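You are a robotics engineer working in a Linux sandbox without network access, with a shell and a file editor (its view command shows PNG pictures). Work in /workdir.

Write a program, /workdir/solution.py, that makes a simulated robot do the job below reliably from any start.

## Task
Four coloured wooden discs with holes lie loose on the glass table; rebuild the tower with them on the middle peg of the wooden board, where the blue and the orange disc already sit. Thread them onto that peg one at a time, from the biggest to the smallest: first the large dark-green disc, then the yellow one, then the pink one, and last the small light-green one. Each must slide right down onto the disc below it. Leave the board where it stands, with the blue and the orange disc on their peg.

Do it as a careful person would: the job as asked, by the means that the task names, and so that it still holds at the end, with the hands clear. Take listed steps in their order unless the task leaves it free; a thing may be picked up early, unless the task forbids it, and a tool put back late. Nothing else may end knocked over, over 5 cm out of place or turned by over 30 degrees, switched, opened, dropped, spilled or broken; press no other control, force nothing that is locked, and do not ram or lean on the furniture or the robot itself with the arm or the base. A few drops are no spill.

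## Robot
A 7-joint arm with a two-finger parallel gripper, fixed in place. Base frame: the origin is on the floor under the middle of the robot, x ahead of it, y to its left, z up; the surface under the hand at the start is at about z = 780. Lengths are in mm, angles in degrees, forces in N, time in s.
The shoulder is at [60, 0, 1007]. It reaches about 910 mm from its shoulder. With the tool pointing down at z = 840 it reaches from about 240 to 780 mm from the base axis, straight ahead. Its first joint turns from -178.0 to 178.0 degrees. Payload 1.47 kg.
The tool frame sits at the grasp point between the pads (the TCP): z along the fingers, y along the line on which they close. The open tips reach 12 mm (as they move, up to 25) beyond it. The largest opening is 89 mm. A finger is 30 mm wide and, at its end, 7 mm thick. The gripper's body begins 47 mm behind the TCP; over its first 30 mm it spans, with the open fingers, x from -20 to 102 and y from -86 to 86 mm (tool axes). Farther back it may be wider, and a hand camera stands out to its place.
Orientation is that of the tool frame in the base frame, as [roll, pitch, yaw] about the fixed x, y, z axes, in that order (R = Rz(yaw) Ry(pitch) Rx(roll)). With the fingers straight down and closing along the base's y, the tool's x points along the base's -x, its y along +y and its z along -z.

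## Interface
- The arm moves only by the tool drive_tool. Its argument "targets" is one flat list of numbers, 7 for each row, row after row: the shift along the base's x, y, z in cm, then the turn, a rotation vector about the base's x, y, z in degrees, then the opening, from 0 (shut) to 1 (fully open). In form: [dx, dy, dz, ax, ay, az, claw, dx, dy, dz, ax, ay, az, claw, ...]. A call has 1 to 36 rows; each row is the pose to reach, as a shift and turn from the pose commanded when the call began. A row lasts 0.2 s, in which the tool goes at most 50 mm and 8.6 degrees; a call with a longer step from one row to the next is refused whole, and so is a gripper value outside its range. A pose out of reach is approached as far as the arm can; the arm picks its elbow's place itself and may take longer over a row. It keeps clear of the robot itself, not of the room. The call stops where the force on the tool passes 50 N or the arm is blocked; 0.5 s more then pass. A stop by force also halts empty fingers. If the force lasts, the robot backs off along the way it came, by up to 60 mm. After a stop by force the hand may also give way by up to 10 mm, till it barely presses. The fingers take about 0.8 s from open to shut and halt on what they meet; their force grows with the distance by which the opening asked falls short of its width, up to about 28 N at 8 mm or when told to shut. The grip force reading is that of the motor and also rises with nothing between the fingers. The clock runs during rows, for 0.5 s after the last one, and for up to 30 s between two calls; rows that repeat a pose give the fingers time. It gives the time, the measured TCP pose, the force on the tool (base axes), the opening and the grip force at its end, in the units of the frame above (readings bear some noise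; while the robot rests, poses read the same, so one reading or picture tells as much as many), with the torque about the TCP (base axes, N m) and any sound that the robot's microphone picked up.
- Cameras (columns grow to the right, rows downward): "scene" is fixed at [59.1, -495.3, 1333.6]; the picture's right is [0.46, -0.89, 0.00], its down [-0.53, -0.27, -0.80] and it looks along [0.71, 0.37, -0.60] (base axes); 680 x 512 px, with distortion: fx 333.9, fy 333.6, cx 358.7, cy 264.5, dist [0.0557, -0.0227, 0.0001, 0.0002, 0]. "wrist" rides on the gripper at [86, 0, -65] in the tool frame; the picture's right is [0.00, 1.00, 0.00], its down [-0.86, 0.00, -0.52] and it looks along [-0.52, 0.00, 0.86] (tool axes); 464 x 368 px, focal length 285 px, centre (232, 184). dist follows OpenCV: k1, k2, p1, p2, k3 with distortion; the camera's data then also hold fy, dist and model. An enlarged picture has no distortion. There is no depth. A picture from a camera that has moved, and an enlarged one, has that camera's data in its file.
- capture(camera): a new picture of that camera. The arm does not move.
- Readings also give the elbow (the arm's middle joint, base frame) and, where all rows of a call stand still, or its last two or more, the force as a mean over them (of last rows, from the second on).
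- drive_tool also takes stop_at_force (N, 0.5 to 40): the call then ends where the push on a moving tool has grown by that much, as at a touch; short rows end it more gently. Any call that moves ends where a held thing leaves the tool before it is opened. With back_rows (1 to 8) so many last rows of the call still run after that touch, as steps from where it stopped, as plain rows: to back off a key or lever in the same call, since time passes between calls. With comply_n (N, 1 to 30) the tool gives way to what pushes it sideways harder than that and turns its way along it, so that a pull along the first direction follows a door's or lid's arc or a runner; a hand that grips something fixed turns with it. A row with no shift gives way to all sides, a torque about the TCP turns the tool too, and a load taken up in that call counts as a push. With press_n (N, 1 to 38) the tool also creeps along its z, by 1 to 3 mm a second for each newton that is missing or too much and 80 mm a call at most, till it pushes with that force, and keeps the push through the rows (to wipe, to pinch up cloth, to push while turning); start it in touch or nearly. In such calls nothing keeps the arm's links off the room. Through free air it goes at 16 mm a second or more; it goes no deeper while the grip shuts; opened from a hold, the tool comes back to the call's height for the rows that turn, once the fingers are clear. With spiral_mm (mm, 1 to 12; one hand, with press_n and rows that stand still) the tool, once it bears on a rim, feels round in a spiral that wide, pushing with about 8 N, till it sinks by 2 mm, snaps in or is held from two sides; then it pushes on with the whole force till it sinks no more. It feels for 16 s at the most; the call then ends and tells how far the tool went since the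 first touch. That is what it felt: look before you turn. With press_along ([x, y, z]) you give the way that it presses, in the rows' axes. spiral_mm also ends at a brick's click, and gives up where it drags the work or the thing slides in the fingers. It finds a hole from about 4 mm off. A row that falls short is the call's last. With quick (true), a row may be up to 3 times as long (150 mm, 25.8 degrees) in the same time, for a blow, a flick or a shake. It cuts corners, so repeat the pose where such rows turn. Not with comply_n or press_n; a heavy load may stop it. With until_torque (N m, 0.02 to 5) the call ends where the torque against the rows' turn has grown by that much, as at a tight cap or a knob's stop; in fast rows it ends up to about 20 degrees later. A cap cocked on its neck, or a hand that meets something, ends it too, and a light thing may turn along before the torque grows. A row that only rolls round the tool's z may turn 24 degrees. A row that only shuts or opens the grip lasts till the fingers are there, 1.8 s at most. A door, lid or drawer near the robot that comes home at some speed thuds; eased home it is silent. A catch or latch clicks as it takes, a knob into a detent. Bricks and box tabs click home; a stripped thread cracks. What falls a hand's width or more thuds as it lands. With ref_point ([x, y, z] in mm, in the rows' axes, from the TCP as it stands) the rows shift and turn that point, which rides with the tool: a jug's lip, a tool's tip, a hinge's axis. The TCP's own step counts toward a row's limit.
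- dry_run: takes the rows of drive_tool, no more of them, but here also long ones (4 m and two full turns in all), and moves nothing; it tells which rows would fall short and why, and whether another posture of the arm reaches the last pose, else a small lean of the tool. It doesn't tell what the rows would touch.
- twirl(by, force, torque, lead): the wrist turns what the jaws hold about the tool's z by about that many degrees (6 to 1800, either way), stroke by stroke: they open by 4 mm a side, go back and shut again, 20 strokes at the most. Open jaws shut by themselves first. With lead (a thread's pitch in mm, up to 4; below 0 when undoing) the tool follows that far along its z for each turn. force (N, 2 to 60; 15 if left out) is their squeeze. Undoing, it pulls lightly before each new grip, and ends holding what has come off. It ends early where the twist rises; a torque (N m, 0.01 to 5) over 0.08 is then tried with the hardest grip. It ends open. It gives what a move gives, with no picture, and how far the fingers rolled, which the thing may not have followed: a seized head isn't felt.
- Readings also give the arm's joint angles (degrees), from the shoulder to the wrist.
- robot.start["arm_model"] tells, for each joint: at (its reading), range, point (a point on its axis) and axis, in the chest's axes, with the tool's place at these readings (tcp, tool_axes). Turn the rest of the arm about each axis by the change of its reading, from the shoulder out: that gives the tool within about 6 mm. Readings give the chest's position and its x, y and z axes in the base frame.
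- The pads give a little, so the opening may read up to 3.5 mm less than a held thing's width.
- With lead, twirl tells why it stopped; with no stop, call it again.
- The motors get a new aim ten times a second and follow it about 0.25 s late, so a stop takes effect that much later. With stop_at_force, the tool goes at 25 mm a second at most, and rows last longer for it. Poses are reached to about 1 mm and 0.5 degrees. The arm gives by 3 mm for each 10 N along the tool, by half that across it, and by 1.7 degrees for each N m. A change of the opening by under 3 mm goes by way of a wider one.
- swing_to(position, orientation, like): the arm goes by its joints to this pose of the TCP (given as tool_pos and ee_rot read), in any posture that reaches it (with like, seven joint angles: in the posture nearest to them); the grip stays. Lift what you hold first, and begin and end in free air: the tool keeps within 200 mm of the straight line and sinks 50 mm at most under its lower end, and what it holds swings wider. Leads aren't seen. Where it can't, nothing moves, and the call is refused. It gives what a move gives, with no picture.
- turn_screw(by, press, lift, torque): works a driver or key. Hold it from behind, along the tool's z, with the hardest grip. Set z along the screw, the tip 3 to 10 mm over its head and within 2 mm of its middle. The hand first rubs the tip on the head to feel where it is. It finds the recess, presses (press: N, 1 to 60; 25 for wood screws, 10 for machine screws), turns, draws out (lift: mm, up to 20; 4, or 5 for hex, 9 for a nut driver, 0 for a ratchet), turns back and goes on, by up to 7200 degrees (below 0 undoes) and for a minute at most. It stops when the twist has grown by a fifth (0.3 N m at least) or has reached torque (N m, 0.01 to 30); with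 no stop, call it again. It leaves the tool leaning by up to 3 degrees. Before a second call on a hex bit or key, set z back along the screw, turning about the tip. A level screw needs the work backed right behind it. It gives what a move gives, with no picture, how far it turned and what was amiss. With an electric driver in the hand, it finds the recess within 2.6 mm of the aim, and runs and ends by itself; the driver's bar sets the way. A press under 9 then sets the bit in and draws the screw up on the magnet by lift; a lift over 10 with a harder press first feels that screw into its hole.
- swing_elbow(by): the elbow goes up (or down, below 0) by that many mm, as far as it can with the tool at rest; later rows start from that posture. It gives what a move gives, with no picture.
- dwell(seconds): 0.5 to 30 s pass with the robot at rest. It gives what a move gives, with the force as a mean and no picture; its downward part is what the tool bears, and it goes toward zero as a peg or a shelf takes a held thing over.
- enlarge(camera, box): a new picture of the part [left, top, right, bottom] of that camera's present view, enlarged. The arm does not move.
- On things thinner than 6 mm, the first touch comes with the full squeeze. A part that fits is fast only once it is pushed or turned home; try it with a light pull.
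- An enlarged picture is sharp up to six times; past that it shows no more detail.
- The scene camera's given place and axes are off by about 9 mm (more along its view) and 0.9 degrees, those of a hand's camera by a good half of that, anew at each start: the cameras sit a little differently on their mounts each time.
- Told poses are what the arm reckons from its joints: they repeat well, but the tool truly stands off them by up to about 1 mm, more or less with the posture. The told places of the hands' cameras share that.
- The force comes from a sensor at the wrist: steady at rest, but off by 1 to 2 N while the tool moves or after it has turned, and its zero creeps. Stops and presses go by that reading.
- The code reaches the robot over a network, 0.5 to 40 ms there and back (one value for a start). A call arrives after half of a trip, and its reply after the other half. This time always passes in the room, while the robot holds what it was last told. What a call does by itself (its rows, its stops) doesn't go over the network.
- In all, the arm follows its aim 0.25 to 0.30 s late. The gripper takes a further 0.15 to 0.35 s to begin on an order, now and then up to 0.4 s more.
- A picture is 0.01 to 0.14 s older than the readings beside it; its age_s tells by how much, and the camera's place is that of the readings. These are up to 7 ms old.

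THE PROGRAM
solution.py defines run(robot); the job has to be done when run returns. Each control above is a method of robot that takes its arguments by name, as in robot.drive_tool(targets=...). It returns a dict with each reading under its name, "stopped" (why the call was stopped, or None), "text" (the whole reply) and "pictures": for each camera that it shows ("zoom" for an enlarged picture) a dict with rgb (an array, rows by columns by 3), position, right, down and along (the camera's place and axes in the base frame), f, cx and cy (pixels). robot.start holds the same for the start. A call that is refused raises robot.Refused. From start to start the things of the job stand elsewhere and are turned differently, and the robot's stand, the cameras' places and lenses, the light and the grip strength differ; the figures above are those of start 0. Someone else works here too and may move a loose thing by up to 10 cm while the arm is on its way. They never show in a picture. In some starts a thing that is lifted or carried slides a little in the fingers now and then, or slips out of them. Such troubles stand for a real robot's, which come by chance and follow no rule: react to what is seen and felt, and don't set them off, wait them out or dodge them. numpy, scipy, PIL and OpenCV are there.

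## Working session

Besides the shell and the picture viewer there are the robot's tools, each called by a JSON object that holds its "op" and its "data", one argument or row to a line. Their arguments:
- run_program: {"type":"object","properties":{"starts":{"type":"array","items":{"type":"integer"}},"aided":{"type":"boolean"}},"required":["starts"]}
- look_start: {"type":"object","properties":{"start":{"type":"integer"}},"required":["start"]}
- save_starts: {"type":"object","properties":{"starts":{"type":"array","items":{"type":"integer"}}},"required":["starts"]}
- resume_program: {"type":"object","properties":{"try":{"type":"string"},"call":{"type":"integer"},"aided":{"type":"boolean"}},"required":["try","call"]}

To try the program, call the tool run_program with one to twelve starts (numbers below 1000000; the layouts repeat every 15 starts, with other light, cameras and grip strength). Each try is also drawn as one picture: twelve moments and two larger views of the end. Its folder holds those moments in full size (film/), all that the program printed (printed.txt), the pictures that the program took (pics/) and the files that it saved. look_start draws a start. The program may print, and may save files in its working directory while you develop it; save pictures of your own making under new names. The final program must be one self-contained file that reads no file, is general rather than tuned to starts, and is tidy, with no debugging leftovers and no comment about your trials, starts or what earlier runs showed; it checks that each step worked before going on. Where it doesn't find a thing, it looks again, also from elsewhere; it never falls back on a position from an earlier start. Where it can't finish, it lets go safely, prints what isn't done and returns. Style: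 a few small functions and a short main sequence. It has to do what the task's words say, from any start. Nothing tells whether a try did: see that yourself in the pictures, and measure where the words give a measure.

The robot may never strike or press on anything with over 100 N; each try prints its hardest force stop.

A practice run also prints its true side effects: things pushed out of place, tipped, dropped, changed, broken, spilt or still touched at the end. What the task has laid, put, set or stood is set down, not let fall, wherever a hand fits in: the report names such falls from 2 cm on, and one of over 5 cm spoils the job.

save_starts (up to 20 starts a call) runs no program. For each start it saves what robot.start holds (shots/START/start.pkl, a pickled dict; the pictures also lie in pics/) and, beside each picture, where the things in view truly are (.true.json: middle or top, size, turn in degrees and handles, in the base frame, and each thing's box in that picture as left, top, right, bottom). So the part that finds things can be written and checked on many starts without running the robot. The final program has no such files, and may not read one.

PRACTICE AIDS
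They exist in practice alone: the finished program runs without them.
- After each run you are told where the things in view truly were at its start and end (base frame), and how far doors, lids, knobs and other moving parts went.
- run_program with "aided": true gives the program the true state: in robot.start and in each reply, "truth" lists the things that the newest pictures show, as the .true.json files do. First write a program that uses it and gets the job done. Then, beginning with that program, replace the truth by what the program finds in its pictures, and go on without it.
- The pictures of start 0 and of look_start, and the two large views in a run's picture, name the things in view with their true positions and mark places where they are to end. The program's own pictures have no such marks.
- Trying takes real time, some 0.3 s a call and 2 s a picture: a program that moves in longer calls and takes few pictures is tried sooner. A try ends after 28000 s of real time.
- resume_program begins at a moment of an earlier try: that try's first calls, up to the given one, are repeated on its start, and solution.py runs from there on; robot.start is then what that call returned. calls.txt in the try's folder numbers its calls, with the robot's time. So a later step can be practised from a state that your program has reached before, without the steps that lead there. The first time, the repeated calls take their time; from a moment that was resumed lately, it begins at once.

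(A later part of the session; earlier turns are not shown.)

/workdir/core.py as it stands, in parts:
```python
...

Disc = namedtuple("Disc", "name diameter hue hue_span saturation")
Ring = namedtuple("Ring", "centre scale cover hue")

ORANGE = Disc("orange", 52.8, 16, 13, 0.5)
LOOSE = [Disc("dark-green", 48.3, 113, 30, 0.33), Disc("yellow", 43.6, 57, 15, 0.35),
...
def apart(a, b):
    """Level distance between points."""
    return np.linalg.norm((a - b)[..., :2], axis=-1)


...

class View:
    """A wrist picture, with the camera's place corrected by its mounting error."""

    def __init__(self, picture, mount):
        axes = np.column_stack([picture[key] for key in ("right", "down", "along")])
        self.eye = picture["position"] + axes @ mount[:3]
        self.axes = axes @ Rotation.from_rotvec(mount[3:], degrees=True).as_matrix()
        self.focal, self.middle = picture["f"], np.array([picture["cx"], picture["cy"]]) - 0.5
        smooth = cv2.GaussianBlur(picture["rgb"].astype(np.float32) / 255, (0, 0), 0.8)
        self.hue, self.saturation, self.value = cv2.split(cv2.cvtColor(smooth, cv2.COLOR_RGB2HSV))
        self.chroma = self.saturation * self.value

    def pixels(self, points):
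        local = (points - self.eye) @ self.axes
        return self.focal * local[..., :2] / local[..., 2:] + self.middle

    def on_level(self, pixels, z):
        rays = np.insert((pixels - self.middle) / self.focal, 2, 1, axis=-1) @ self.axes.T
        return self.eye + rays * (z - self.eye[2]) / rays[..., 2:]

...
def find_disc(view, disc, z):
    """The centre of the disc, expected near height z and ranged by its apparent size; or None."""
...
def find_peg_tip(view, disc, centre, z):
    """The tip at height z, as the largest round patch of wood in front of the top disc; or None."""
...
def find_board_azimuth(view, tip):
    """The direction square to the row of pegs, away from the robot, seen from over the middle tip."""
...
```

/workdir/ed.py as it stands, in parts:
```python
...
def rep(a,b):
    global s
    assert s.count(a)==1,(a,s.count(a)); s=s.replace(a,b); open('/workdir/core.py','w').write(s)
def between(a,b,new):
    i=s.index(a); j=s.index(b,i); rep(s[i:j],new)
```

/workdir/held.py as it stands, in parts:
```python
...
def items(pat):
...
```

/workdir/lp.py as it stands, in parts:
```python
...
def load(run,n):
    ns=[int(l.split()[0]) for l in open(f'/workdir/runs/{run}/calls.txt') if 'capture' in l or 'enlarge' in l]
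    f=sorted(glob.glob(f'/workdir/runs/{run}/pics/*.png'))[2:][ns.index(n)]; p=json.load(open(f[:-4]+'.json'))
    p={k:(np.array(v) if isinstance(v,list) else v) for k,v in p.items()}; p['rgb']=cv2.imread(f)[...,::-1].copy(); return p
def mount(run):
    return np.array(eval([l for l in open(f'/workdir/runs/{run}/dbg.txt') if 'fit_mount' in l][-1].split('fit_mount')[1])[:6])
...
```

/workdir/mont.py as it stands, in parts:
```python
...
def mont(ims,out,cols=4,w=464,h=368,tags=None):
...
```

```bash
cd /workdir && ls && ls runs | tail -30 && cat harness.py && cat aug.py reg.py held2.py lp.py ed.py
```

```text
M.pkl
aided.py
aug.py
col.py
core.py
core_before_slide.py
core_one_thr.py
core_t35.py
ed.py
ev.py
exp.py
exp2.py
fk.py
gaps.py
harness.py
held.py
held2.py
hs.py
hues.py
inj_drop.py
inj_near.py
inj_tilt.py
jst.py
lay.py
lp.py
m.png
m_scene_a.png
m_scene_b.png
m_wrist.png
mont.py
moved.py
ov.py
pics
reg.py
rel.py
res.py
runs
shots
solution.py
start0
t1.py
t2.py
t3.py
t4.py
t5.py
t6.py
vis.py
025_start108749
025_start219855
025_start31007
025_start330961
025_start42113
025_start442067
025_start53219
025_start553173
025_start64325
025_start75431
025_start86537
025_start97643
026_start64325
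027_start64325
028_start150
028_start151
028_start152
029_start150
030_start600000
030_start601006
030_start602012
030_start603018
030_start604024
030_start605030
030_start606036
030_start607042
030_start608048
030_start609054
030_start610060
030_start611066


# ---- practice harness
import pickle as _pk
_run = run
def dbg(*a):
    with open('dbg.txt','a') as f: print(*a,file=f)
class _Spy:
    def __init__(s, r): s.r=r; s.start=r.start; s.Refused=r.Refused; s.n=0; s.T={}; s.hook=None
    def __getattr__(s, name):
        def call(**kw):
            if s.hook: kw=s.hook(name,kw) or kw
            o=getattr(s.r,name)(**kw); s.n+=1
            for t in o.get('truth',[]): s.T[t['name']]=t
            if 'tool_pos' in o: dbg('M',s.n,o['t'],o['tool_pos'],round(o['ee_rot'][2]),o['force'],o['finger_gap'],'J',*[round(j) for j in o['joint angles']],'|',(o['stopped'] or '')[:70],*[l for l in o['text'].split('\n') if 'sound' in l or 'heard' in l])
            return o
        return call
def _wrap(name,spy):
    f=globals()[name]
    def g(*a):
        r=f(*a); dbg('V',spy.n,name,*[x.name for x in a if isinstance(x,Disc)],None if r is None else np.round(np.hstack(r) if isinstance(r,tuple) else r,2).tolist()); return r
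    globals()[name]=g
def run(robot):
    spy=_Spy(robot)
    for n in ('find_disc','find_peg_tip','find_board_azimuth','fit_mount'): _wrap(n,spy)
    if 'inject' in globals(): inject(spy)
    _run(spy)
from core import *
import core,pickle,glob,collections,sys
from multiprocessing import Pool
cv2.setNumThreads(1)
np.set_printoptions(precision=2,suppress=True,linewidth=170)
N=dict(zip(['large green disc','yellow disc','pink disc','small green disc'],LOOSE)); N['orange disc']=ORANGE
M=pickle.load(open('M.pkl','rb')); K=float(sys.argv[1])
def one(f):
    L=pickle.load(open(f,'rb')); s=int(f.split('start')[1].split('/')[0]); rng=np.random.default_rng(s); out=[]
    for i,(tag,pic,now,T) in enumerate(L):
        k=tag.split()[0]; n=tag[len(k)+1:] or 'orange disc'
        if k not in('survey','cal','hover','hoverz','low','near','over','pegh'): continue
        g=np.exp(K*rng.uniform(-.06,.06,3)+K*rng.uniform(-.35,.2)); im=pic['rgb']*g
        if K: im=cv2.GaussianBlur(im,(0,0),rng.uniform(.1,1.0))+rng.normal(0,rng.uniform(0,4),im.shape)
        v=View(dict(pic,rgb=im.clip(0,255).astype(np.uint8)),M[s])
        if k=='pegh': n=list(N)[list(N).index(n)-1]
        for n in (list(N) if k=='survey' else [n]):
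            c=np.array(T[n]['centre']); e=find_disc(v,N[n],c[2]); u=v.pixels(c)
            if e is None:
                if k!='survey' or (20<u[0]<444 and 20<u[1]<225): out.append(('bad',(s,i,k,n[:11],'miss',g.round(2))))
                continue
            if k=='survey' and apart(e,c)>45: out.append(('bad',(s,i,k,n[:11],'false',(e-T['middle peg']['top']).round(),g.round(2)))); continue
            out.append(((k,n),[apart(e,c),e[2]-c[2]]))
            if k=='pegh':
                t=find_peg_tip(v,N[n],e,925)
                out.append(('bad',(s,i,'tip',n,g.round(2))) if t is None else (('tip',n),[apart(t,np.array(T['middle peg']['top'])),0]))
    return out
S=collections.defaultdict(list)
for o in Pool(2).map(one,sorted(glob.glob('runs/00[45]_*/log.pkl'))):
    for k,v in o: S[k].append(v)
B=S.pop('bad',[]); print(len(B),'bad')
for b in B[:25]: print(*b)
for kk in sorted({k[0] for k in S}):
    print(kk,*[f"| {k[1][:7]} xy<{np.array(S[k])[:,0].max():.1f} z {np.array(S[k])[:,1].min():.1f}..{np.array(S[k])[:,1].max():.1f}" for k in sorted(S) if k[0]==kk])
from core import *
import glob,json,sys,collections,lp
from multiprocessing import Pool
cv2.setNumThreads(1); D={d.name:d for d in [ORANGE]+LOOSE}; K=float(sys.argv[1])
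def one(r):
    r=r.split('/')[1]; out=[]; m=lp.mount(r); cal=True; rng=np.random.default_rng(1); tip=None
    for l in open(f'runs/{r}/dbg.txt'):
        w=l.split()
        if w[0]=='M': gap=float(l.split(' J ')[0].split()[-1]); continue
        if w[0]!='V': continue
        if w[2]=='fit_mount': cal=False; tip=np.array(eval(l.split('fit_mount')[1])[6:])
        if w[2]!='find_disc' or cal: continue
        p=lp.load(r,int(w[1])); d=D[w[3]]; old=eval(' '.join(w[4:]))
        if p['f']<330: continue
        if K:
            g=np.exp(K*rng.uniform(-.06,.06,3)+K*rng.uniform(-.35,.2)); im=cv2.GaussianBlur(p['rgb']*g,(0,0),rng.uniform(.1,1.0)); p['rgb']=(im+rng.normal(0,rng.uniform(0,4),im.shape)).clip(0,255).astype(np.uint8)
        v=View(p,m); seat=tip[2]+THICK*list(D).index(d.name)
        ontower=apart(v.on_level(np.array([232,184.]),seat),tip)<15 and v.eye[2]>1075
        z=seat if ontower or old is None else old[2]
        e=find_disc(v,d,z); k='tower' if ontower else 'held' if z>900 else 'table'
        if e is None and r=='008_start164' and d==LOOSE[3]: continue
        if e is None: out.append(('bad',(r,w[1],d.name,k,old))); continue
        cov=max(g.cover for g in [fit_ring(v,d,z,c) for c in [rough_circle(o,d) for o in v.outlines(d,z)] if c] if is_disc(v,d,g))
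        out.append(((k,d.name),[apart(e,np.array(old if old else e)),e[2]-z,cov]))
        if abs(e[2]-z)>8: out.append(('bad',(r,w[1],d.name,k,(e[2]-z).round())))
    return out
S=collections.defaultdict(list)
for o in Pool(2).map(one,sum([sorted(glob.glob(f'runs/{a}_*')) for a in sys.argv[2:]],[])):
    for k,v in o: S[k].append(v)
B=S.pop('bad',[]); print(len(B),'bad')
for b in B[:12]: print(*b)
for k in sorted(S): a=np.array(S[k]); print(*k,len(a),f'dxy<{a[:,0].max():.1f} z {a[:,1].min():.1f}..{a[:,1].max():.1f} cover>{a[:,2].min():.2f}')
from held import *
from mont import mont
import cv2
K=float(sys.argv[1])
def two(a):
    j,(run,n,name,pos,k)=a; d=N[name]; p=load(run,n); m=mount(run); z=pos[2]-20.5; ref=C.find_disc(C.View(p,m),d,z); out=[]
    for t in range(4):
        rng=np.random.default_rng(j*10+t)
        g=np.exp(K*rng.uniform(-.06,.06,3)+K*rng.uniform(-.35,.2)); im=cv2.GaussianBlur(p['rgb']*g,(0,0),rng.uniform(.1,1.0)); im=(im+rng.normal(0,rng.uniform(0,4),im.shape)).clip(0,255).astype(np.uint8)
        v=C.View(dict(p,rgb=im),m); e=C.find_disc(v,d,z)
        if e is None or np.linalg.norm(e-ref)>2.5:
            for o in v.outlines(d,z):
                cv2.polylines(im,[v.pixels(o).round().astype(np.int32)],True,(0,255,255))
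            out.append((run,n,name,None if e is None else (e-ref).round(1),g.round(2),im))
    return out
I=[i for pat in sys.argv[2:] for i in items(pat) if i[4]>0 or i[0]<'023' or i[0]>'026']
R=sum(Pool(2).map(two,list(enumerate(I))),[]); print(len(R),'of',4*len(I))
for r in R[:12]: print(*r[:5])
if R: mont([r[5] for r in R[:8]],'m.png',cols=4,w=320,h=254)
import json,glob,cv2,numpy as np
def load(run,n):
    ns=[int(l.split()[0]) for l in open(f'/workdir/runs/{run}/calls.txt') if 'capture' in l or 'enlarge' in l]
    f=sorted(glob.glob(f'/workdir/runs/{run}/pics/*.png'))[2:][ns.index(n)]; p=json.load(open(f[:-4]+'.json'))
    p={k:(np.array(v) if isinstance(v,list) else v) for k,v in p.items()}; p['rgb']=cv2.imread(f)[...,::-1].copy(); return p
def mount(run):
    return np.array(eval([l for l in open(f'/workdir/runs/{run}/dbg.txt') if 'fit_mount' in l][-1].split('fit_mount')[1])[:6])
def why(items,cols=4,w=320):
    import core as C; from mont import mont
    ims=[]
    for run,n,d,z in items:
        d=([C.ORANGE]+C.LOOSE)[d]
        p=load(run,n); v=C.View(p,mount(run)); im=p['rgb'].copy()
        for o in v.outlines(d,z):
            cv2.polylines(im,[v.pixels(o).round().astype(np.int32)],True,(0,255,255)); c=C.rough_circle(o,d)
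            if c:
                r=C.fit_ring(v,d,z,c); sp=C.heading(np.arange(0,360,15.))
                if r.cover>.2: print(run,n,r.centre.round(1),round(r.scale,3),round(r.cover,2),C.is_disc(v,d,r),[round(float(np.median(v.sample(l,r.centre+.36*d.diameter*sp))),2) for l in (v.hue,v.saturation,v.value)])
                for q in v.pixels(r.centre+sp*r.scale*d.diameter/2): cv2.circle(im,tuple(int(x) for x in q),2,(255,0,255),-1)
        ims.append(im)
    mont(ims,'/workdir/m.png',cols=cols,w=w,h=int(w*368/464),tags=[f'{i[0]} {i[1]}' for i in items])
s=open('/workdir/core.py').read()
def rep(a,b):
    global s
    assert s.count(a)==1,(a,s.count(a)); s=s.replace(a,b); open('/workdir/core.py','w').write(s)
def between(a,b,new):
    i=s.index(a); j=s.index(b,i); rep(s[i:j],new)
```

```bash
cd /workdir && sed -n 300,395p core.py; cat mont.py held.py hues.py; cat runs/030_start603018/printed.txt; grep -n -E 'capture|enlarge' runs/030_start603018/calls.txt | cut -c1-60 | tr '\n' ';' | cut -c1-1500
```

```text
            self.command(self.robot.swing_elbow, self.azimuth, by=300)
        stopped = self.drive(position, azimuth, tilt)
        if stopped:
            raise Trouble(stopped)
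        twisted = any(self.joints != self.joints.clip(*EASY_JOINTS))
        if self.opening > 0 and (twisted or np.linalg.norm(self.position - position) > 10):
            self.unwind()
        if not self.is_at(position, azimuth):
            self.go(position, azimuth, tilt)

    def put_camera(self, eye, azimuth, tilt):
        self.fly(eye - attitude(azimuth, tilt).apply(CAMERA), azimuth, tilt)

    def grip(self, opening):
        self.opening = opening
        self.command(self.robot.drive_tool, self.azimuth, targets=[0] * 6 + [opening / FULL_GAP])
        self.gap_at_grip = self.gap

    def holds(self, disc):
        return self.opening == 0 and -4 < self.gap - disc.diameter < 3

    def look(self):
        return View(self.robot.capture(camera="wrist")["pictures"]["wrist"], self.mount)

    def look_at(self, point, span):
        """An enlarged picture that shows span mm round the point."""
        lens = self.robot.start["pictures"]["wrist"]
        size = np.array(lens["rgb"].shape[1::-1])
        local = (self.rotation.inv().apply(point - self.position) - CAMERA) @ CAMERA_AXES - self.mount[:3]
        half = size / 2 * np.clip(lens["f"] * span / local[2] / size[1], 1 / 6, 1)
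        middle = np.clip(lens["f"] * local[:2] / local[2] + [lens["cx"], lens["cy"]], half, size - half)
        box = [int(round(edge)) for edge in (*(middle - half), *(middle + half))]
        return View(self.robot.enlarge(camera="wrist", box=box)["pictures"]["zoom"], self.mount)


def wrist_centre(position, rotation):
    """About where the forearm ends for that pose of the TCP."""
    axis = rotation.apply(UP)
    top = position - 247 * axis
    side = np.cross(axis, np.cross(SHOULDER - top, axis))
    return top + 76 * side / np.linalg.norm(side)


def hand_clearance(gap, points):
    """Least distance from points in the tool frame to fingers, knuckles, body and camera; below 0 inside."""
    low = np.array([[-15, (gap - SLACK) / 2, -30], [-20, -99, -100], [-65, -99, -290], [60, -99, -130]])
    high = np.array([[15, gap / 2 + 10, 24], [20, gap / 2 + 42, -25], [45, 60, -75], [115, 40, -50]])
    folded = np.column_stack([points[:, 0], abs(points[:, 1]), points[:, 2]])[:, None]
    outside = np.maximum(low - folded, folded - high)
    return (np.linalg.norm(outside.clip(0), axis=2) + outside.max(2).clip(None, 0)).min()


def approach_merit(centre, tool_point, gap, azimuth, obstacles):
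    """High where bringing that point of the hand to the centre leaves room and is in easy reach."""
    rotation = attitude(azimuth)
    position = centre - rotation.apply(tool_point)
    hand = hand_clearance(gap, rotation.inv().apply(obstacles - position))
    wrist, lifted = wrist_centre(position, rotation), wrist_centre(position + 170 * UP, rotation)
    forearm = np.linspace(wrist, wrist - 200 * heading(bearing(wrist)) + 50 * UP, 6)
    arm = np.linalg.norm(obstacles[:, None] - forearm, axis=2).min()
    cramped, stretched = 300 - np.linalg.norm(wrist - SHOULDER), np.linalg.norm(lifted - SHOULDER) - 590
    return (min(hand, 30) + 3 * min(hand, 8) + 0.4 * min(arm, 150) - 0.3 * max(cramped, 0) - max(cramped - 70, 0)
            - 0.5 * max(stretched, 0) - 0.05 * abs(azimuth - bearing(centre)) - 0.02 * abs(azimuth))


def retried(step, tries):
    """Run step(attempt) until it works."""
    for attempt in range(tries - 1):
        try:
            return step(attempt)
        except Trouble as trouble:
            print(f"Trying again: {trouble}")
    return step(tries - 1)


# ---------------------------------------------------------------- the job

class Job:
    """What has been measured of the table, the board and the discs, and the steps that use it."""

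    def __init__(self, robot):
        self.arm = Arm(robot)
        self.table = TABLE_ABOUT
        self.places = {}          # where each disc was last seen
        self.tower = [ORANGE]     # the discs above the blue one
        self.tip = None           # top of the middle peg
        self.azimuth = None       # square to the row of pegs
        self.free_spot = None     # centre and azimuth of the last grasp on the bare table
        self.blocked = []         # centre and azimuth of grasps that have failed

    def seat(self, index):
        """Height of the centre of that disc of the tower."""
        return self.table + BOARD_HEIGHT + (index + 1.5) * THICK

    def level(self, disc):
        """Height at which the disc's centre is to be expected."""
import sys,cv2,numpy as np
def mont(ims,out,cols=4,w=464,h=368,tags=None):
    t=[]
    for i,im in enumerate(ims):
        s=min(w/im.shape[1],h/im.shape[0]); r=cv2.resize(im,None,fx=s,fy=s,interpolation=cv2.INTER_AREA if s<1 else cv2.INTER_CUBIC)
        c=np.zeros((h,w,3),np.uint8); c[:r.shape[0],:r.shape[1]]=r[:h,:w]
        if tags: cv2.putText(c,str(tags[i]),(4,14),0,0.5,(255,255,0),1)
        t.append(c)
    while len(t)%cols: t.append(t[0]*0)
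    cv2.imwrite(out,np.vstack([np.hstack(t[i:i+cols]) for i in range(0,len(t),cols)])[...,::-1])
import glob,re,sys,numpy as np,importlib
from lp import *
import core as C
from multiprocessing import Pool
N={d.name:d for d in C.LOOSE}
def items(pat):
    out=[]
    for f in sorted(glob.glob(f'runs/{pat}/dbg.txt')):
        run=f.split('/')[1]; pos=None; k=0
        for l in open(f):
            w=l.split()
            m=re.match(r'M (\d+) ([\d.]+) \[(.*?)\] (-?\d+) \[(.*?)\] ([\d.-]+)',l)
            if m: pos=np.array(eval('['+m[3]+']')); gap=float(m[6])
            elif w[2]=='find_board_azimuth': k=0
            elif w[2]=='find_disc' and w[3] in N and abs(gap-N[w[3]].diameter)<3 and (w[4]=='None' or eval(' '.join(w[4:]))[2]>920):
                out.append((run,int(w[1]),w[3],pos,k)); k+=1
    return out
def one(it):
    run,n,name,pos,k=it; d=N[name]; v=C.View(load(run,n),mount(run)); z=pos[2]-20.5
    rings=[C.fit_ring(v,d,z,c) for c in [C.rough_circle(o,d) for o in v.outlines(d,z)] if c] if not hasattr(C,'find_rings') else C.find_rings(v,d,z)
    r=max(rings,key=lambda r:r.cover); c=v.eye+(r.centre-v.eye)/r.scale
    return [*(c-pos),r.cover]
if __name__=='__main__':
    for pat in sys.argv[1:]:
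        I=items(pat); R=np.array(Pool(8).map(one,I))
        for name in N:
            for first in (1,0):
                s=np.array([i[2]==name and (i[4]==0)==first for i in I]); r=R[s]
                print(pat,name[:5],'first' if first else 'later',len(r),r[:,:3].mean(0).round(1),r[:,:3].std(0).round(2),'cover',np.sort(r[:,3])[:4].round(2),np.median(r[:,3]).round(2))
from core import *
import glob,sys,collections,lp
from multiprocessing import Pool
D={d.name:d for d in [ORANGE]+LOOSE}
def one(r):
    r=r.split('/')[1]; out=[]
    try: m=lp.mount(r)
    except: return out
    for l in open(f'runs/{r}/dbg.txt'):
        w=l.split()
        if w[0]!='V' or w[2]!='find_disc' or w[4]=='None' or int(w[1])<21: continue
        p=lp.load(r,int(w[1])); d=D[w[3]]; c=np.array(eval(' '.join(w[4:])))
        if p['f']<330: continue
        v=View(p,m); b=c+.36*d.diameter*SPOKES
        out.append(((d.name,'held' if c[2]>900 else 'tower' if c[2]>805 else 'table'),[v.hue_of(d,c,d.diameter/2),np.median(v.sample(v.saturation,b)),np.median(v.sample(v.chroma,b))]))
    return out
S=collections.defaultdict(list)
for o in Pool(2).map(one,sum([sorted(glob.glob(f'runs/{a}_*')) for a in sys.argv[1:]],[])):
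    for k,v in o: S[k].append(v)
for k in sorted(S): a=np.array(S[k]); d=D[k[0]]; print(*k,len(a),f'hue {a[:,0].min():.0f}..{a[:,0].max():.0f} (window {d.hue}±{d.hue_span}) sat>{a[:,1].min():.2f} ({d.saturation}) chroma>{a[:,2].min():.2f}')
Trying again: the pink disc is nowhere to be seen
Trying again: the pink disc is nowhere to be seen
Trying again: the pink disc is nowhere to be seen
Trying again: the pink disc is nowhere to be seen
Trying again: the pink disc is nowhere to be seen
Trying again: the pink disc is nowhere to be seen
Trying again: the pink disc is nowhere to be seen
Stopped: the pink disc is nowhere to be seen. Discs not on the tower: pink, light-green.
3:3 7.4 s capture;6:6 10.5 s capture;9:9 14.5 s capture;11:11 16.7 s enlarge;14:14 20.7 s enlarge;17:17 24.8 s enlarge;19:19 27.8 s enlarge;21:21 31.4 s enlarge;23:23 34.1 s enlarge;25:25 37.5 s enlarge;27:27 39.7 s enlarge;28:28 39.8 s capture;31:31 43.9 s capture;32:32 44.0 s enlarge;35:35 51.0 s enlarge;43:43 63.2 s enlarge;44:44 63.3 s capture;46:46 64.3 s enlarge;48:48 65.8 s enlarge;55:55 79.2 s enlarge;58:58 84.8 s capture;59:59 84.9 s enlarge;62:62 91.9 s enlarge;70:70 106.5 s enlarge;71:71 106.6 s capture;73:73 107.9 s enlarge;75:75 109.3 s enlarge;82:82 121.8 s enlarge;84:84 123.6 s capture;87:87 126.9 s capture;90:90 131.0 s capture;93:93 136.1 s capture;96:96 141.8 s capture;99:99 148.9 s capture;102:102 155.8 s capture;105:105 162.8 s capture;108:108 165.8 s capture;111:111 174.6 s capture;116:116 181.1 s enlarge;118:118 182.8 s capture;121:121 186.7 s capture;124:124 191.4 s capture;127:127 196.6 s capture;130:130 202.6 s capture;133:133 209.0 s capture;136:136 215.9 s capture;139:139 222.7 s capture;142:142 225.9 s capture;145:145 234.5 s capture;150:150 241.0 s enlarge;152:152 242.8 s capture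;155:155 246.7 s capture;158:158 251.4 s capture;161:161 256.7 s capture;164:164 262.6 s capture;167:167 269.1 s capture;170:170 276.0 s capture;173:173 282.9 s capture;176:176 286.0 s capture;179:179 294.7 s capture;184:184 301.1 s enlarge;186:186 302.9 s capture;189:189 306.7 s capture;192:192 311.4 s capture;195:195 316.5 s capture;198:198 322.4 s capture;201:201 328.6 
```

```bash
cd /workdir && python -c "
from lp import *; from mont import mont
r='030_start603018'
ns=[3,6,9,31,32,58,59,70,82,84,87,90]
mont([load(r,n)['rgb'] for n in ns],'m.png',cols=4,w=400,h=317,tags=ns)
"
```

```text
(no output)
```

View /workdir/m.png

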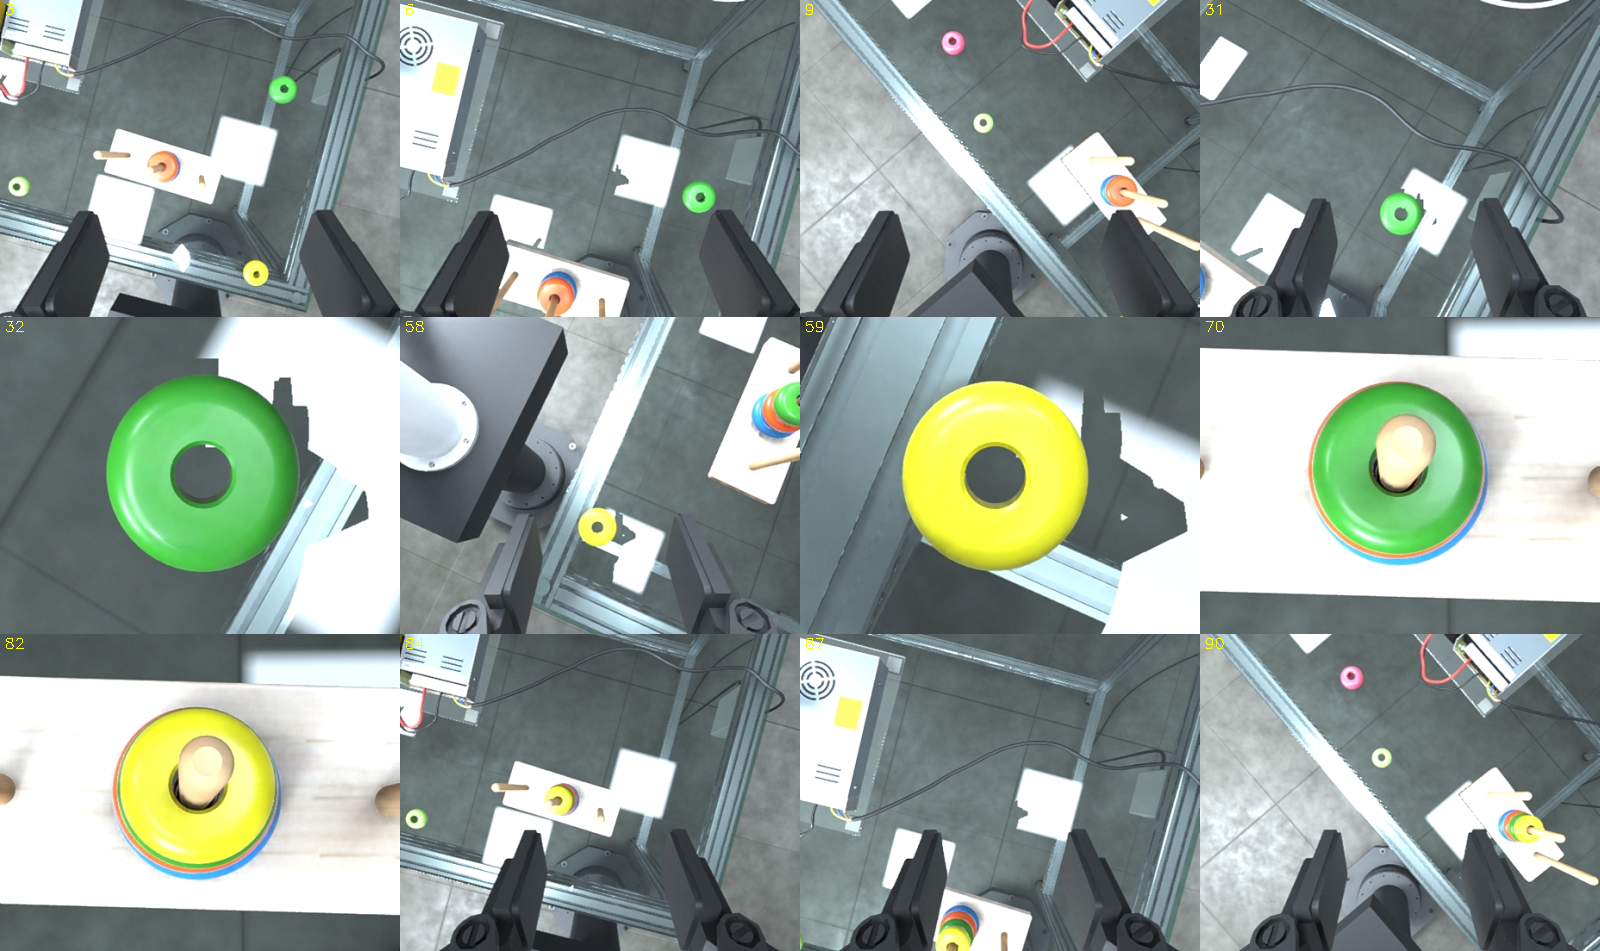

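```bash
cd /workdir && export OMP_NUM_THREADS=1 && python hues.py 022 025; python -c "
from lp import *; from mont import mont; import core as C
r='030_start603018'
ns=[int(l.split()[0]) for l in open(f'runs/{r}/calls.txt') if 'capture' in l]
ims=[];tags=[]
import re
print(open(f'runs/{r}/printed.txt').read()[-100:])
p=load(r,9); v=C.View(p,np.zeros(6))
P={'pink':v.on_level(np.array([153*1.16,43*1.16]),787.),'lg':v.on_level(np.array([183*1.16,123*1.16]),787.)}
print(P)
for n in ns[:19]:
    p=load(r,n); v=C.View(p,np.zeros(6))
    for k,c in P.items():
        u=v.pixels(c)
        if 20<u[0]<444 and 20<u[1]<340 and (c-v.eye)@v.axes[:,2]>0:
            x,y=u.astype(int); ims.append(p['rgb'][y-20:y+20,x-20:x+20]); tags.append(f'{n} {k}')
            m=v.chroma[y-20:y+20,x-20:x+20]>.12
            if m.sum(): print(n,k,*[np.percentile(l[y-20:y+20,x-20:x+20][m],[10,50,90]).round(2) for l in (v.hue,v.saturation,v.value)])
mont(ims,'m.png',cols=6,w=200,h=200,tags=tags)
"
```

```text
dark-green held 52 hue 105..116 (window 113±30) sat>0.51 (0.33) chroma>0.12
dark-green table 54 hue 104..117 (window 113±30) sat>0.48 (0.33) chroma>0.12
dark-green tower 49 hue 103..116 (window 113±30) sat>0.46 (0.33) chroma>0.19
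light-green held 53 hue 78..93 (window 87±25) sat>0.48 (0.27) chroma>0.16
light-green table 52 hue 79..92 (window 87±25) sat>0.45 (0.27) chroma>0.22
light-green tower 24 hue 78..91 (window 87±25) sat>0.46 (0.27) chroma>0.27
orange tower 48 hue 13..16 (window 16±13) sat>0.69 (0.5) chroma>0.44
pink held 49 hue 350..356 (window 351±18) sat>0.62 (0.3) chroma>0.26
pink table 56 hue 350..356 (window 351±18) sat>0.56 (0.3) chroma>0.35
pink tower 49 hue 351..356 (window 351±18) sat>0.59 (0.3) chroma>0.38
yellow held 50 hue 51..60 (window 57±15) sat>0.72 (0.35) chroma>0.28
yellow table 51 hue 52..60 (window 57±15) sat>0.71 (0.35) chroma>0.44
yellow tower 49 hue 51..60 (window 57±15) sat>0.68 (0.35) chroma>0.44
to be seen
Stopped: the pink disc is nowhere to be seen. Discs not on the tower: pink, light-green.

{'pink': array([423.60192898, 567.61043446, 787.        ]), 'lg': array([371.63391167, 422.57539703, 787.        ])}
3 lg [ 76.26  94.24 104.03] [0.16 0.28 0.43] [0.52 0.87 1.  ]
9 pink [306.05 330.37 346.29] [0.19 0.29 0.49] [0.61 0.96 1.  ]
9 lg [ 67.58  88.27 106.09] [0.15 0.23 0.3 ] [0.66 0.93 1.  ]
90 pink [304.93 330.76 345.96] [0.18 0.29 0.48] [0.61 0.95 1.  ]
90 lg [ 67.92  87.02 105.18] [0.14 0.22 0.28] [0.68 0.92 1.  ]
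96 pink [302.81 328.58 345.09] [0.14 0.26 0.45] [0.74 0.97 1.  ]
96 lg [ 68.85  89.17 106.14] [0.15 0.24 0.32] [0.67 0.93 1.  ]
102 pink [314.   331.55 344.58] [0.25 0.36 0.48] [0.61 0.97 1.  ]
102 lg [65.55 82.25 99.85] [0.15 0.21 0.29] [0.57 0.91 1.  ]
111 pink [304.8  323.75 341.57] [0.22 0.32 0.41] [0.64 0.98 1.  ]
111 lg [64.77 85.23 99.27] [0.14 0.21 0.42] [0.57 0.89 1.  ]
118 lg [ 71.92  92.31 103.48] [0.14 0.27 0.43] [0.54 0.89 1.  ]
```

View /workdir/m.png

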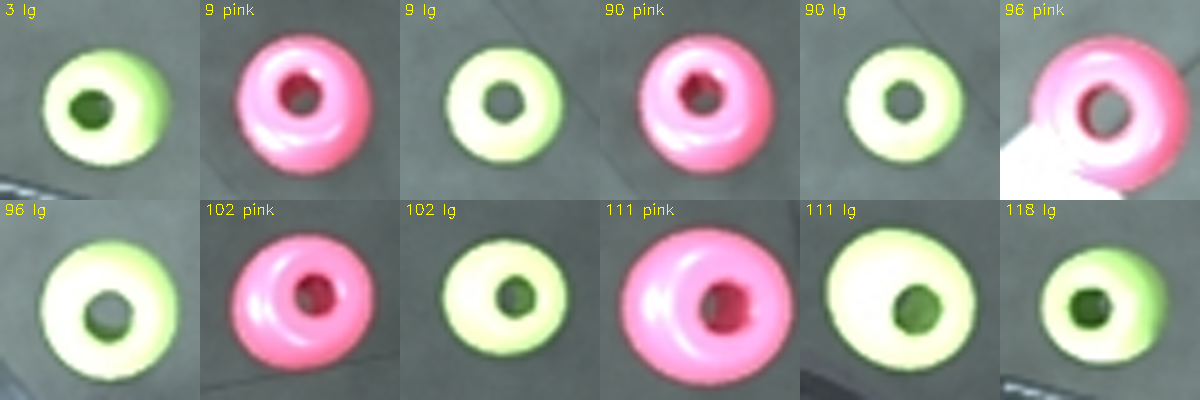

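```bash
cd /workdir && ls shots | wc -l && ls shots/18 shots/18/pics && python -c "
import json;d=json.load(open('shots/18/pics/000_wrist.true.json'));print(str(d)[:900])"; ls shots | sort -n | tr '\n' ' '
```

```text
35
shots/18:
pics
start.pkl

shots/18/pics:
000_scene.json
000_scene.png
000_scene.true.json
000_wrist.json
000_wrist.png
000_wrist.true.json
{'time_s': 0.0, 'things': [{'name': 'large green disc', 'centre': [658.0, 5.0, 788.0], 'size': [49.0, 49.0, 15.0], 'yaw': 130.0, 'tilt': 0, 'foot_top_z': [780.0, 795.0], 'box': [266, 246, 294, 270]}, {'name': 'middle peg', 'top': [471.0, 175.0, 792.0], 'size': [4.0, 4.0], 'yaw': -92.0}, {'name': 'yellow disc', 'centre': [327.0, -32.0, 788.0], 'size': [44.0, 44.0, 15.0], 'yaw': -154.0, 'tilt': 0, 'foot_top_z': [780.0, 795.0], 'box': [253, 22, 292, 65]}, {'name': 'pink disc', 'centre': [423.0, 562.0, 788.0], 'size': [40.0, 40.0, 15.0], 'yaw': -26.0, 'tilt': 0, 'foot_top_z': [780.0, 795.0]}, {'name': 'small green disc', 'centre': [371.0, 418.0, 788.0], 'size': [35.0, 35.0, 15.0], 'yaw': 176.0, 'tilt': 0, 'foot_top_z': [780.0, 795.0]}, {'name': 'orange disc', 'centre': [472.0, 176.0, 815.0], 'size': [54.0, 54.0, 15.0], 'yaw': -73.0, 'tilt': 0, 'foot_top_z': [808.0, 823.0], 'box': [405, 151, 
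0 1 2 3 4 5 6 7 8 9 10 11 12 13 14 16 18 19 20 22 23 25 27 28 31 33 34 35 40 46 50 55 61 65 70 
```

{"op": "save_starts", "data": {
  "starts": [700003,700018,700033,700048,700063,700078,700093,700108,700123,700138,700153,700168,700183,700198,700213,700228,700243,700258,700273,700288]
}}

```text
shots/700003: start.pkl, pics/000_scene.true.json, pics/000_wrist.true.json
shots/700018: start.pkl, pics/000_scene.true.json, pics/000_wrist.true.json
shots/700033: start.pkl, pics/000_scene.true.json, pics/000_wrist.true.json
shots/700048: start.pkl, pics/000_scene.true.json, pics/000_wrist.true.json
shots/700063: start.pkl, pics/000_scene.true.json, pics/000_wrist.true.json
shots/700078: start.pkl, pics/000_scene.true.json, pics/000_wrist.true.json
shots/700093: start.pkl, pics/000_scene.true.json, pics/000_wrist.true.json
shots/700108: start.pkl, pics/000_scene.true.json, pics/000_wrist.true.json
shots/700123: start.pkl, pics/000_scene.true.json, pics/000_wrist.true.json
shots/700138: start.pkl, pics/000_scene.true.json, pics/000_wrist.true.json
shots/700153: start.pkl, pics/000_scene.true.json, pics/000_wrist.true.json
shots/700168: start.pkl, pics/000_scene.true.json, pics/000_wrist.true.json
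shots/700183: start.pkl, pics/000_scene.true.json, pics/000_wrist.true.json
shots/700198: start.pkl, pics/000_scene.true.json, pics/000_wrist.true.json
shots/700213: start.pkl, pics/000_scene.true.json, pics/000_wrist.true.json
shots/700228: start.pkl, pics/000_scene.true.json, pics/000_wrist.true.json
shots/700243: start.pkl, pics/000_scene.true.json, pics/000_wrist.true.json
shots/700258: start.pkl, pics/000_scene.true.json, pics/000_wrist.true.json
shots/700273: start.pkl, pics/000_scene.true.json, pics/000_wrist.true.json
shots/700288: start.pkl, pics/000_scene.true.json, pics/000_wrist.true.json
```

```bash
cd /workdir && cat > expo.py <<'E'
import glob,json,cv2,numpy as np,sys
R={'yellow disc':(2,.25),'pink disc':(1,.38),'small green disc':(2,.5),'orange disc':(2,.28),'large green disc':(2,.45)}
rows=[]
for f in sorted(glob.glob('shots/*/pics/000_wrist.true.json')):
    s=int(f.split('/')[1]); im=cv2.imread(f.replace('.true.json','.png'))[...,::-1]; o=[]
    for t in json.load(open(f))['things']:
        if t['name'] in R and 'box' in t:
            l,u,r,b=t['box']
            if l<1 or u<1 or r>462 or b>366: continue
            a=np.radians(np.arange(0,360,15)); px=im[((u+b)/2+.3*(b-u)*np.sin(a)).astype(int),((l+r)/2+.3*(r-l)*np.cos(a)).astype(int)]
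            o.append(f"{t['name'][:5]} {np.median(px,0).astype(int)}")
    rows.append((im.mean(),s,s%15,o))
for r in sorted(rows)[::-1][:int(sys.argv[1])]: print(round(r[0]),r[1],r[2],*r[3])
E
python expo.py 22
```

```text
105 18 3 large [ 90 202  75] yello [255 255 121] orang [255 149  90]
102 65 5 large [ 85 173  67] pink  [255 141 164] small [226 254 147] orang [255 135  71]
101 700018 13 large [ 81 170  65] small [217 254 146] orang [250 126  59]
100 55 10 large [125 176  91] small [215 253 147] orang [253 115  59]
96 5 5 large [ 79 161  57] pink  [250 116 132] small [208 245 132] orang [249 108  52]
93 22 7 large [ 98 182  94] yello [255 255  80] pink  [251 108 139] small [197 248 146] orang [254 133  77]
90 50 5 large [ 73 154  57] yello [255 251  67] small [181 223 120] orang [253 111  53]
89 46 1 pink  [250 107 134] small [187 234 142] orang [219 103  50]
88 700138 13 large [ 88 158  70] yello [255 255 104] orang [253 114  58]
88 4 4 large [ 79 164  60] yello [254 245  87] small [191 225 122] orang [249 126  73]
88 8 8 large [ 79 173  60] yello [248 248 106] orang [249 130  77]
87 25 10 pink  [254 110 135] small [205 244 138]
86 7 7 large [ 66 155  57] yello [245 247  66] orang [236 105  50]
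85 1 1 pink  [234 106 126] small [199 230 138] orang [222  97  47]
85 33 3 large [ 68 159  63] yello [233 239  92] orang [230 109  65]
85 31 1 yello [232 221  47] small [178 218 121] orang [251 111  51]
84 700003 13 large [121 157  85] yello [250 242  99] orang [241 112  59]
83 19 4 large [ 73 160  55] pink  [251 113 131] small [191 229 129] orang [227  99  52]
83 700078 13 large [ 70 151  55] orang [237 109  61]
82 700063 13 large [ 63 129  50] yello [238 230  57] pink  [240  99 123] small [165 204 114] orang [218  96  49]
81 35 5 large [ 65 137  48] pink  [241 124 137] small [199 225 134] orang [233 107  61]
80 700093 13 large [ 55 124  49] yello [231 232  59] pink  [234 105 128] small [169 216 121] orang [212  99  55]
```

```bash
cd /workdir && export OMP_NUM_THREADS=1 && cp core.py core_before_burn.py && cat > over.py <<'E'
"""replay logged vision calls with the pictures brightened"""
import importlib,glob,sys,collections,lp,cv2,numpy as np
from multiprocessing import Pool
C=importlib.import_module(sys.argv[1]); import core_before_burn as O
cv2.setNumThreads(1); D={d.name:d for d in [C.ORANGE]+C.LOOSE}; DO={d.name:d for d in [O.ORANGE]+O.LOOSE}; T=float(sys.argv[2])
def one(r):
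    r=r.split('/')[1]; out=[]; m=lp.mount(r); rng=np.random.default_rng(int(r.split('start')[1])); L=[l for l in open(f'runs/{r}/dbg.txt') if l[0]=='V']
    tip=np.array(eval([l for l in L if 'fit_mount' in l][-1].split('fit_mount')[1])[6:]); table=tip[2]-35.25
    g=T/cv2.imread(f'runs/{r}/pics/000_wrist.png').mean()*np.exp(rng.uniform(-.02,.02,3)) if T else 1
    for l in L:
        w=l.split()
        if w[2]=='fit_mount' or w[-1]=='None': continue
        p=lp.load(r,int(w[1])); p['rgb']=(p['rgb']*g).clip(0,255).astype(np.uint8); v=C.View(p,m)
        if w[2]=='find_board_azimuth':
            e=C.find_board_azimuth(v,t0)-float(w[3]); out.append((('azim',''),[abs(e),0])); continue
        d=D[w[3]]; old=np.array(eval(' '.join(w[4:])))
        if w[2]=='find_peg_tip':
            t0=old; e=C.find_peg_tip(v,d,c0,old[2]); k='tip'
        else:
            c0=old; k='held' if old[2]>900 else 'tower' if C.apart(old,tip)<25 else 'table'
            z=old[2] if k=='held' else tip[2]+C.THICK*list(D).index(d.name) if k=='tower' else table+7.6
            if p['f']<330: k='wide'
            old=O.find_disc(O.View(lp.load(r,int(w[1])),m),DO[w[3]],z); e=C.find_disc(v,d,z)
            if old is None: continue
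        if e is None: out.append(('bad',(r,w[1],d.name,k,p['rgb']))); out.append(((k,d.name),[np.nan,np.nan])); continue
        out.append(((k,d.name),[C.apart(e,old),e[2]-old[2]]))
    return out
if __name__=='__main__':
    S=collections.defaultdict(list)
    for o in Pool(4).map(one,sum([sorted(glob.glob(f'runs/{a}_*')) for a in sys.argv[3:]],[])):
        for k,v in o: S[k].append(v)
    B=S.pop('bad',[]); print(len(B),'bad')
    for k in sorted(S):
        a=np.array(S[k]); n=np.isnan(a[:,0]); b=a[~n]
        print(*k,f'{n.sum()}/{len(a)}',f'dxy<{b[:,0].max():.1f} z {b[:,1].min():.1f}..{b[:,1].max():.1f}' if len(b) else '',end=' | ')
    print()
    from mont import mont
    B=B[::max(1,len(B)//12)][:12]
    if B: mont([b[4] for b in B],'m.png',cols=4,w=348,h=276,tags=[' '.join([b[0][9:],*b[1:4]]) for b in B])
E
python - <<'E'
from ed import *
rep('"name diameter hue hue_span saturation")','"name diameter hue hue_span saturation paint")')
between('ORANGE = Disc','THICK = ','''ORANGE = Disc("orange", 52.8, 16, 13, 0.5, (1, 0.46, 0.25))
LOOSE = [Disc("dark-green", 48.3, 113, 30, 0.33, (0.5, 1, 0.4)),
         Disc("yellow", 43.6, 57, 15, 0.35, (1, 0.97, 0.3)),
         Disc("pink", 39.1, 351, 18, 0.3, (1, 0.42, 0.51)),
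         Disc("light-green", 34.1, 87, 25, 0.27, (0.82, 1, 0.56))]
''')
rep('''class View:
''','''def unclipped(rgb):
    """The picture with the channels that overexposure has cut off on the discs filled in from their paint."""
    mended = rgb
    for paint in (np.float32(disc.paint) for disc in [ORANGE] + LOOSE):
        weakest = rgb[..., paint.argmin(), None]
        due = paint * np.minimum(weakest / paint.min(), 2.2)
        painted = (abs(np.minimum(due, 1) - rgb).max(2, keepdims=True) < 0.12) & (weakest < 0.92)
        mended = np.where(painted & (rgb > 0.94), np.maximum(due, rgb), mended)
    return mended


class View:
''')
between('        smooth = cv2.Gauss','\n    def pixels','''        rgb = picture["rgb"].astype(np.float32) / 255
        plain, mended = (cv2.GaussianBlur(colours, (0, 0), 0.8) for colours in (rgb, unclipped(rgb)))
        self.hue, self.saturation, _ = cv2.split(cv2.cvtColor(mended, cv2.COLOR_RGB2HSV))
        self.value, self.chroma = plain.max(2), np.ptp(plain, axis=2)
''')
E
nproc; time python over.py core_before_burn 131 025; python over.py core 131 025
```

```text
1
79 bad
azim  0/61 dxy<2.1 z 0.0..0.0 | held dark-green 0/26 dxy<0.1 z -0.4..0.1 | held light-green 0/26 dxy<0.2 z -0.8..0.1 | held pink 0/25 dxy<0.2 z -0.6..0.2 | held yellow 0/25 dxy<0.2 z -0.4..0.2 | table dark-green 0/28 dxy<0.2 z -0.1..0.8 | table light-green 4/25 dxy<0.1 z -0.3..1.8 | table pink 0/28 dxy<0.2 z 0.0..1.2 | table yellow 0/27 dxy<0.1 z -0.2..1.1 | tip dark-green 0/13 dxy<0.2 z 0.0..0.0 | tip orange 0/24 dxy<1.3 z 0.0..0.0 | tip pink 0/12 dxy<0.3 z 0.0..0.0 | tip yellow 0/12 dxy<0.7 z 0.0..0.0 | tower dark-green 0/25 dxy<0.0 z -0.3..0.1 | tower light-green 1/12 dxy<0.4 z -0.2..6.1 | tower orange 3/108 dxy<0.4 z -1.2..0.8 | tower pink 0/24 dxy<0.2 z -1.7..0.1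 | tower yellow 0/24 dxy<0.3 z 0.1..1.6 | wide dark-green 0/28 dxy<4.3 z -1.9..6.4 | wide light-green 37/48 dxy<20.9 z -28.7..20.6 | wide orange 11/12 dxy<0.4 z 1.9..1.9 | wide pink 21/30 dxy<7.0 z 1.0..13.5 | wide yellow 2/26 dxy<16.3 z -12.6..31.7 | 
41 bad
azim  0/61 dxy<1.9 z 0.0..0.0 | held dark-green 0/26 dxy<0.1 z -0.4..0.1 | held light-green 0/26 dxy<0.2 z -0.7..0.1 | held pink 0/25 dxy<0.2 z -0.7..0.1 | held yellow 0/25 dxy<0.2 z -0.6..0.2 | table dark-green 0/28 dxy<0.1 z -0.1..0.8 | table light-green 0/25 dxy<0.2 z -0.6..1.8 | table pink 0/28 dxy<0.2 z 0.1..1.6 | table yellow 0/27 dxy<0.1 z -0.1..1.1 | tip dark-green 0/13 dxy<0.2 z 0.0..0.0 | tip orange 0/24 dxy<3.9 z 0.0..0.0 | tip pink 0/12 dxy<0.2 z 0.0..0.0 | tip yellow 0/12 dxy<0.4 z 0.0..0.0 | tower dark-green 0/25 dxy<0.1 z -0.4..0.0 | tower light-green 0/12 dxy<0.3 z -0.3..2.2 | tower orange 0/108 dxy<0.3 z -0.7..0.8 | tower pink 0/24 dxy<0.1 z -1.1..0.2 | tower yellow 0/24 dxy<0.2 z -0.2..1.5 | wide dark-green 0/28 dxy<4.4 z -1.5..6.4 | wide light-green 20/48 dxy<25.6 z -52.8..70.9 | wide orange 7/12 dxy<0.8 z -4.9..5.5 | wide pink 10/30 dxy<16.6 z 5.5..34.0 | wide yellow 4/26 dxy<16.4 z -14.0..31.8 | 
real	0m26.712s
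user	0m51.295s
sys	0m0.698s
```

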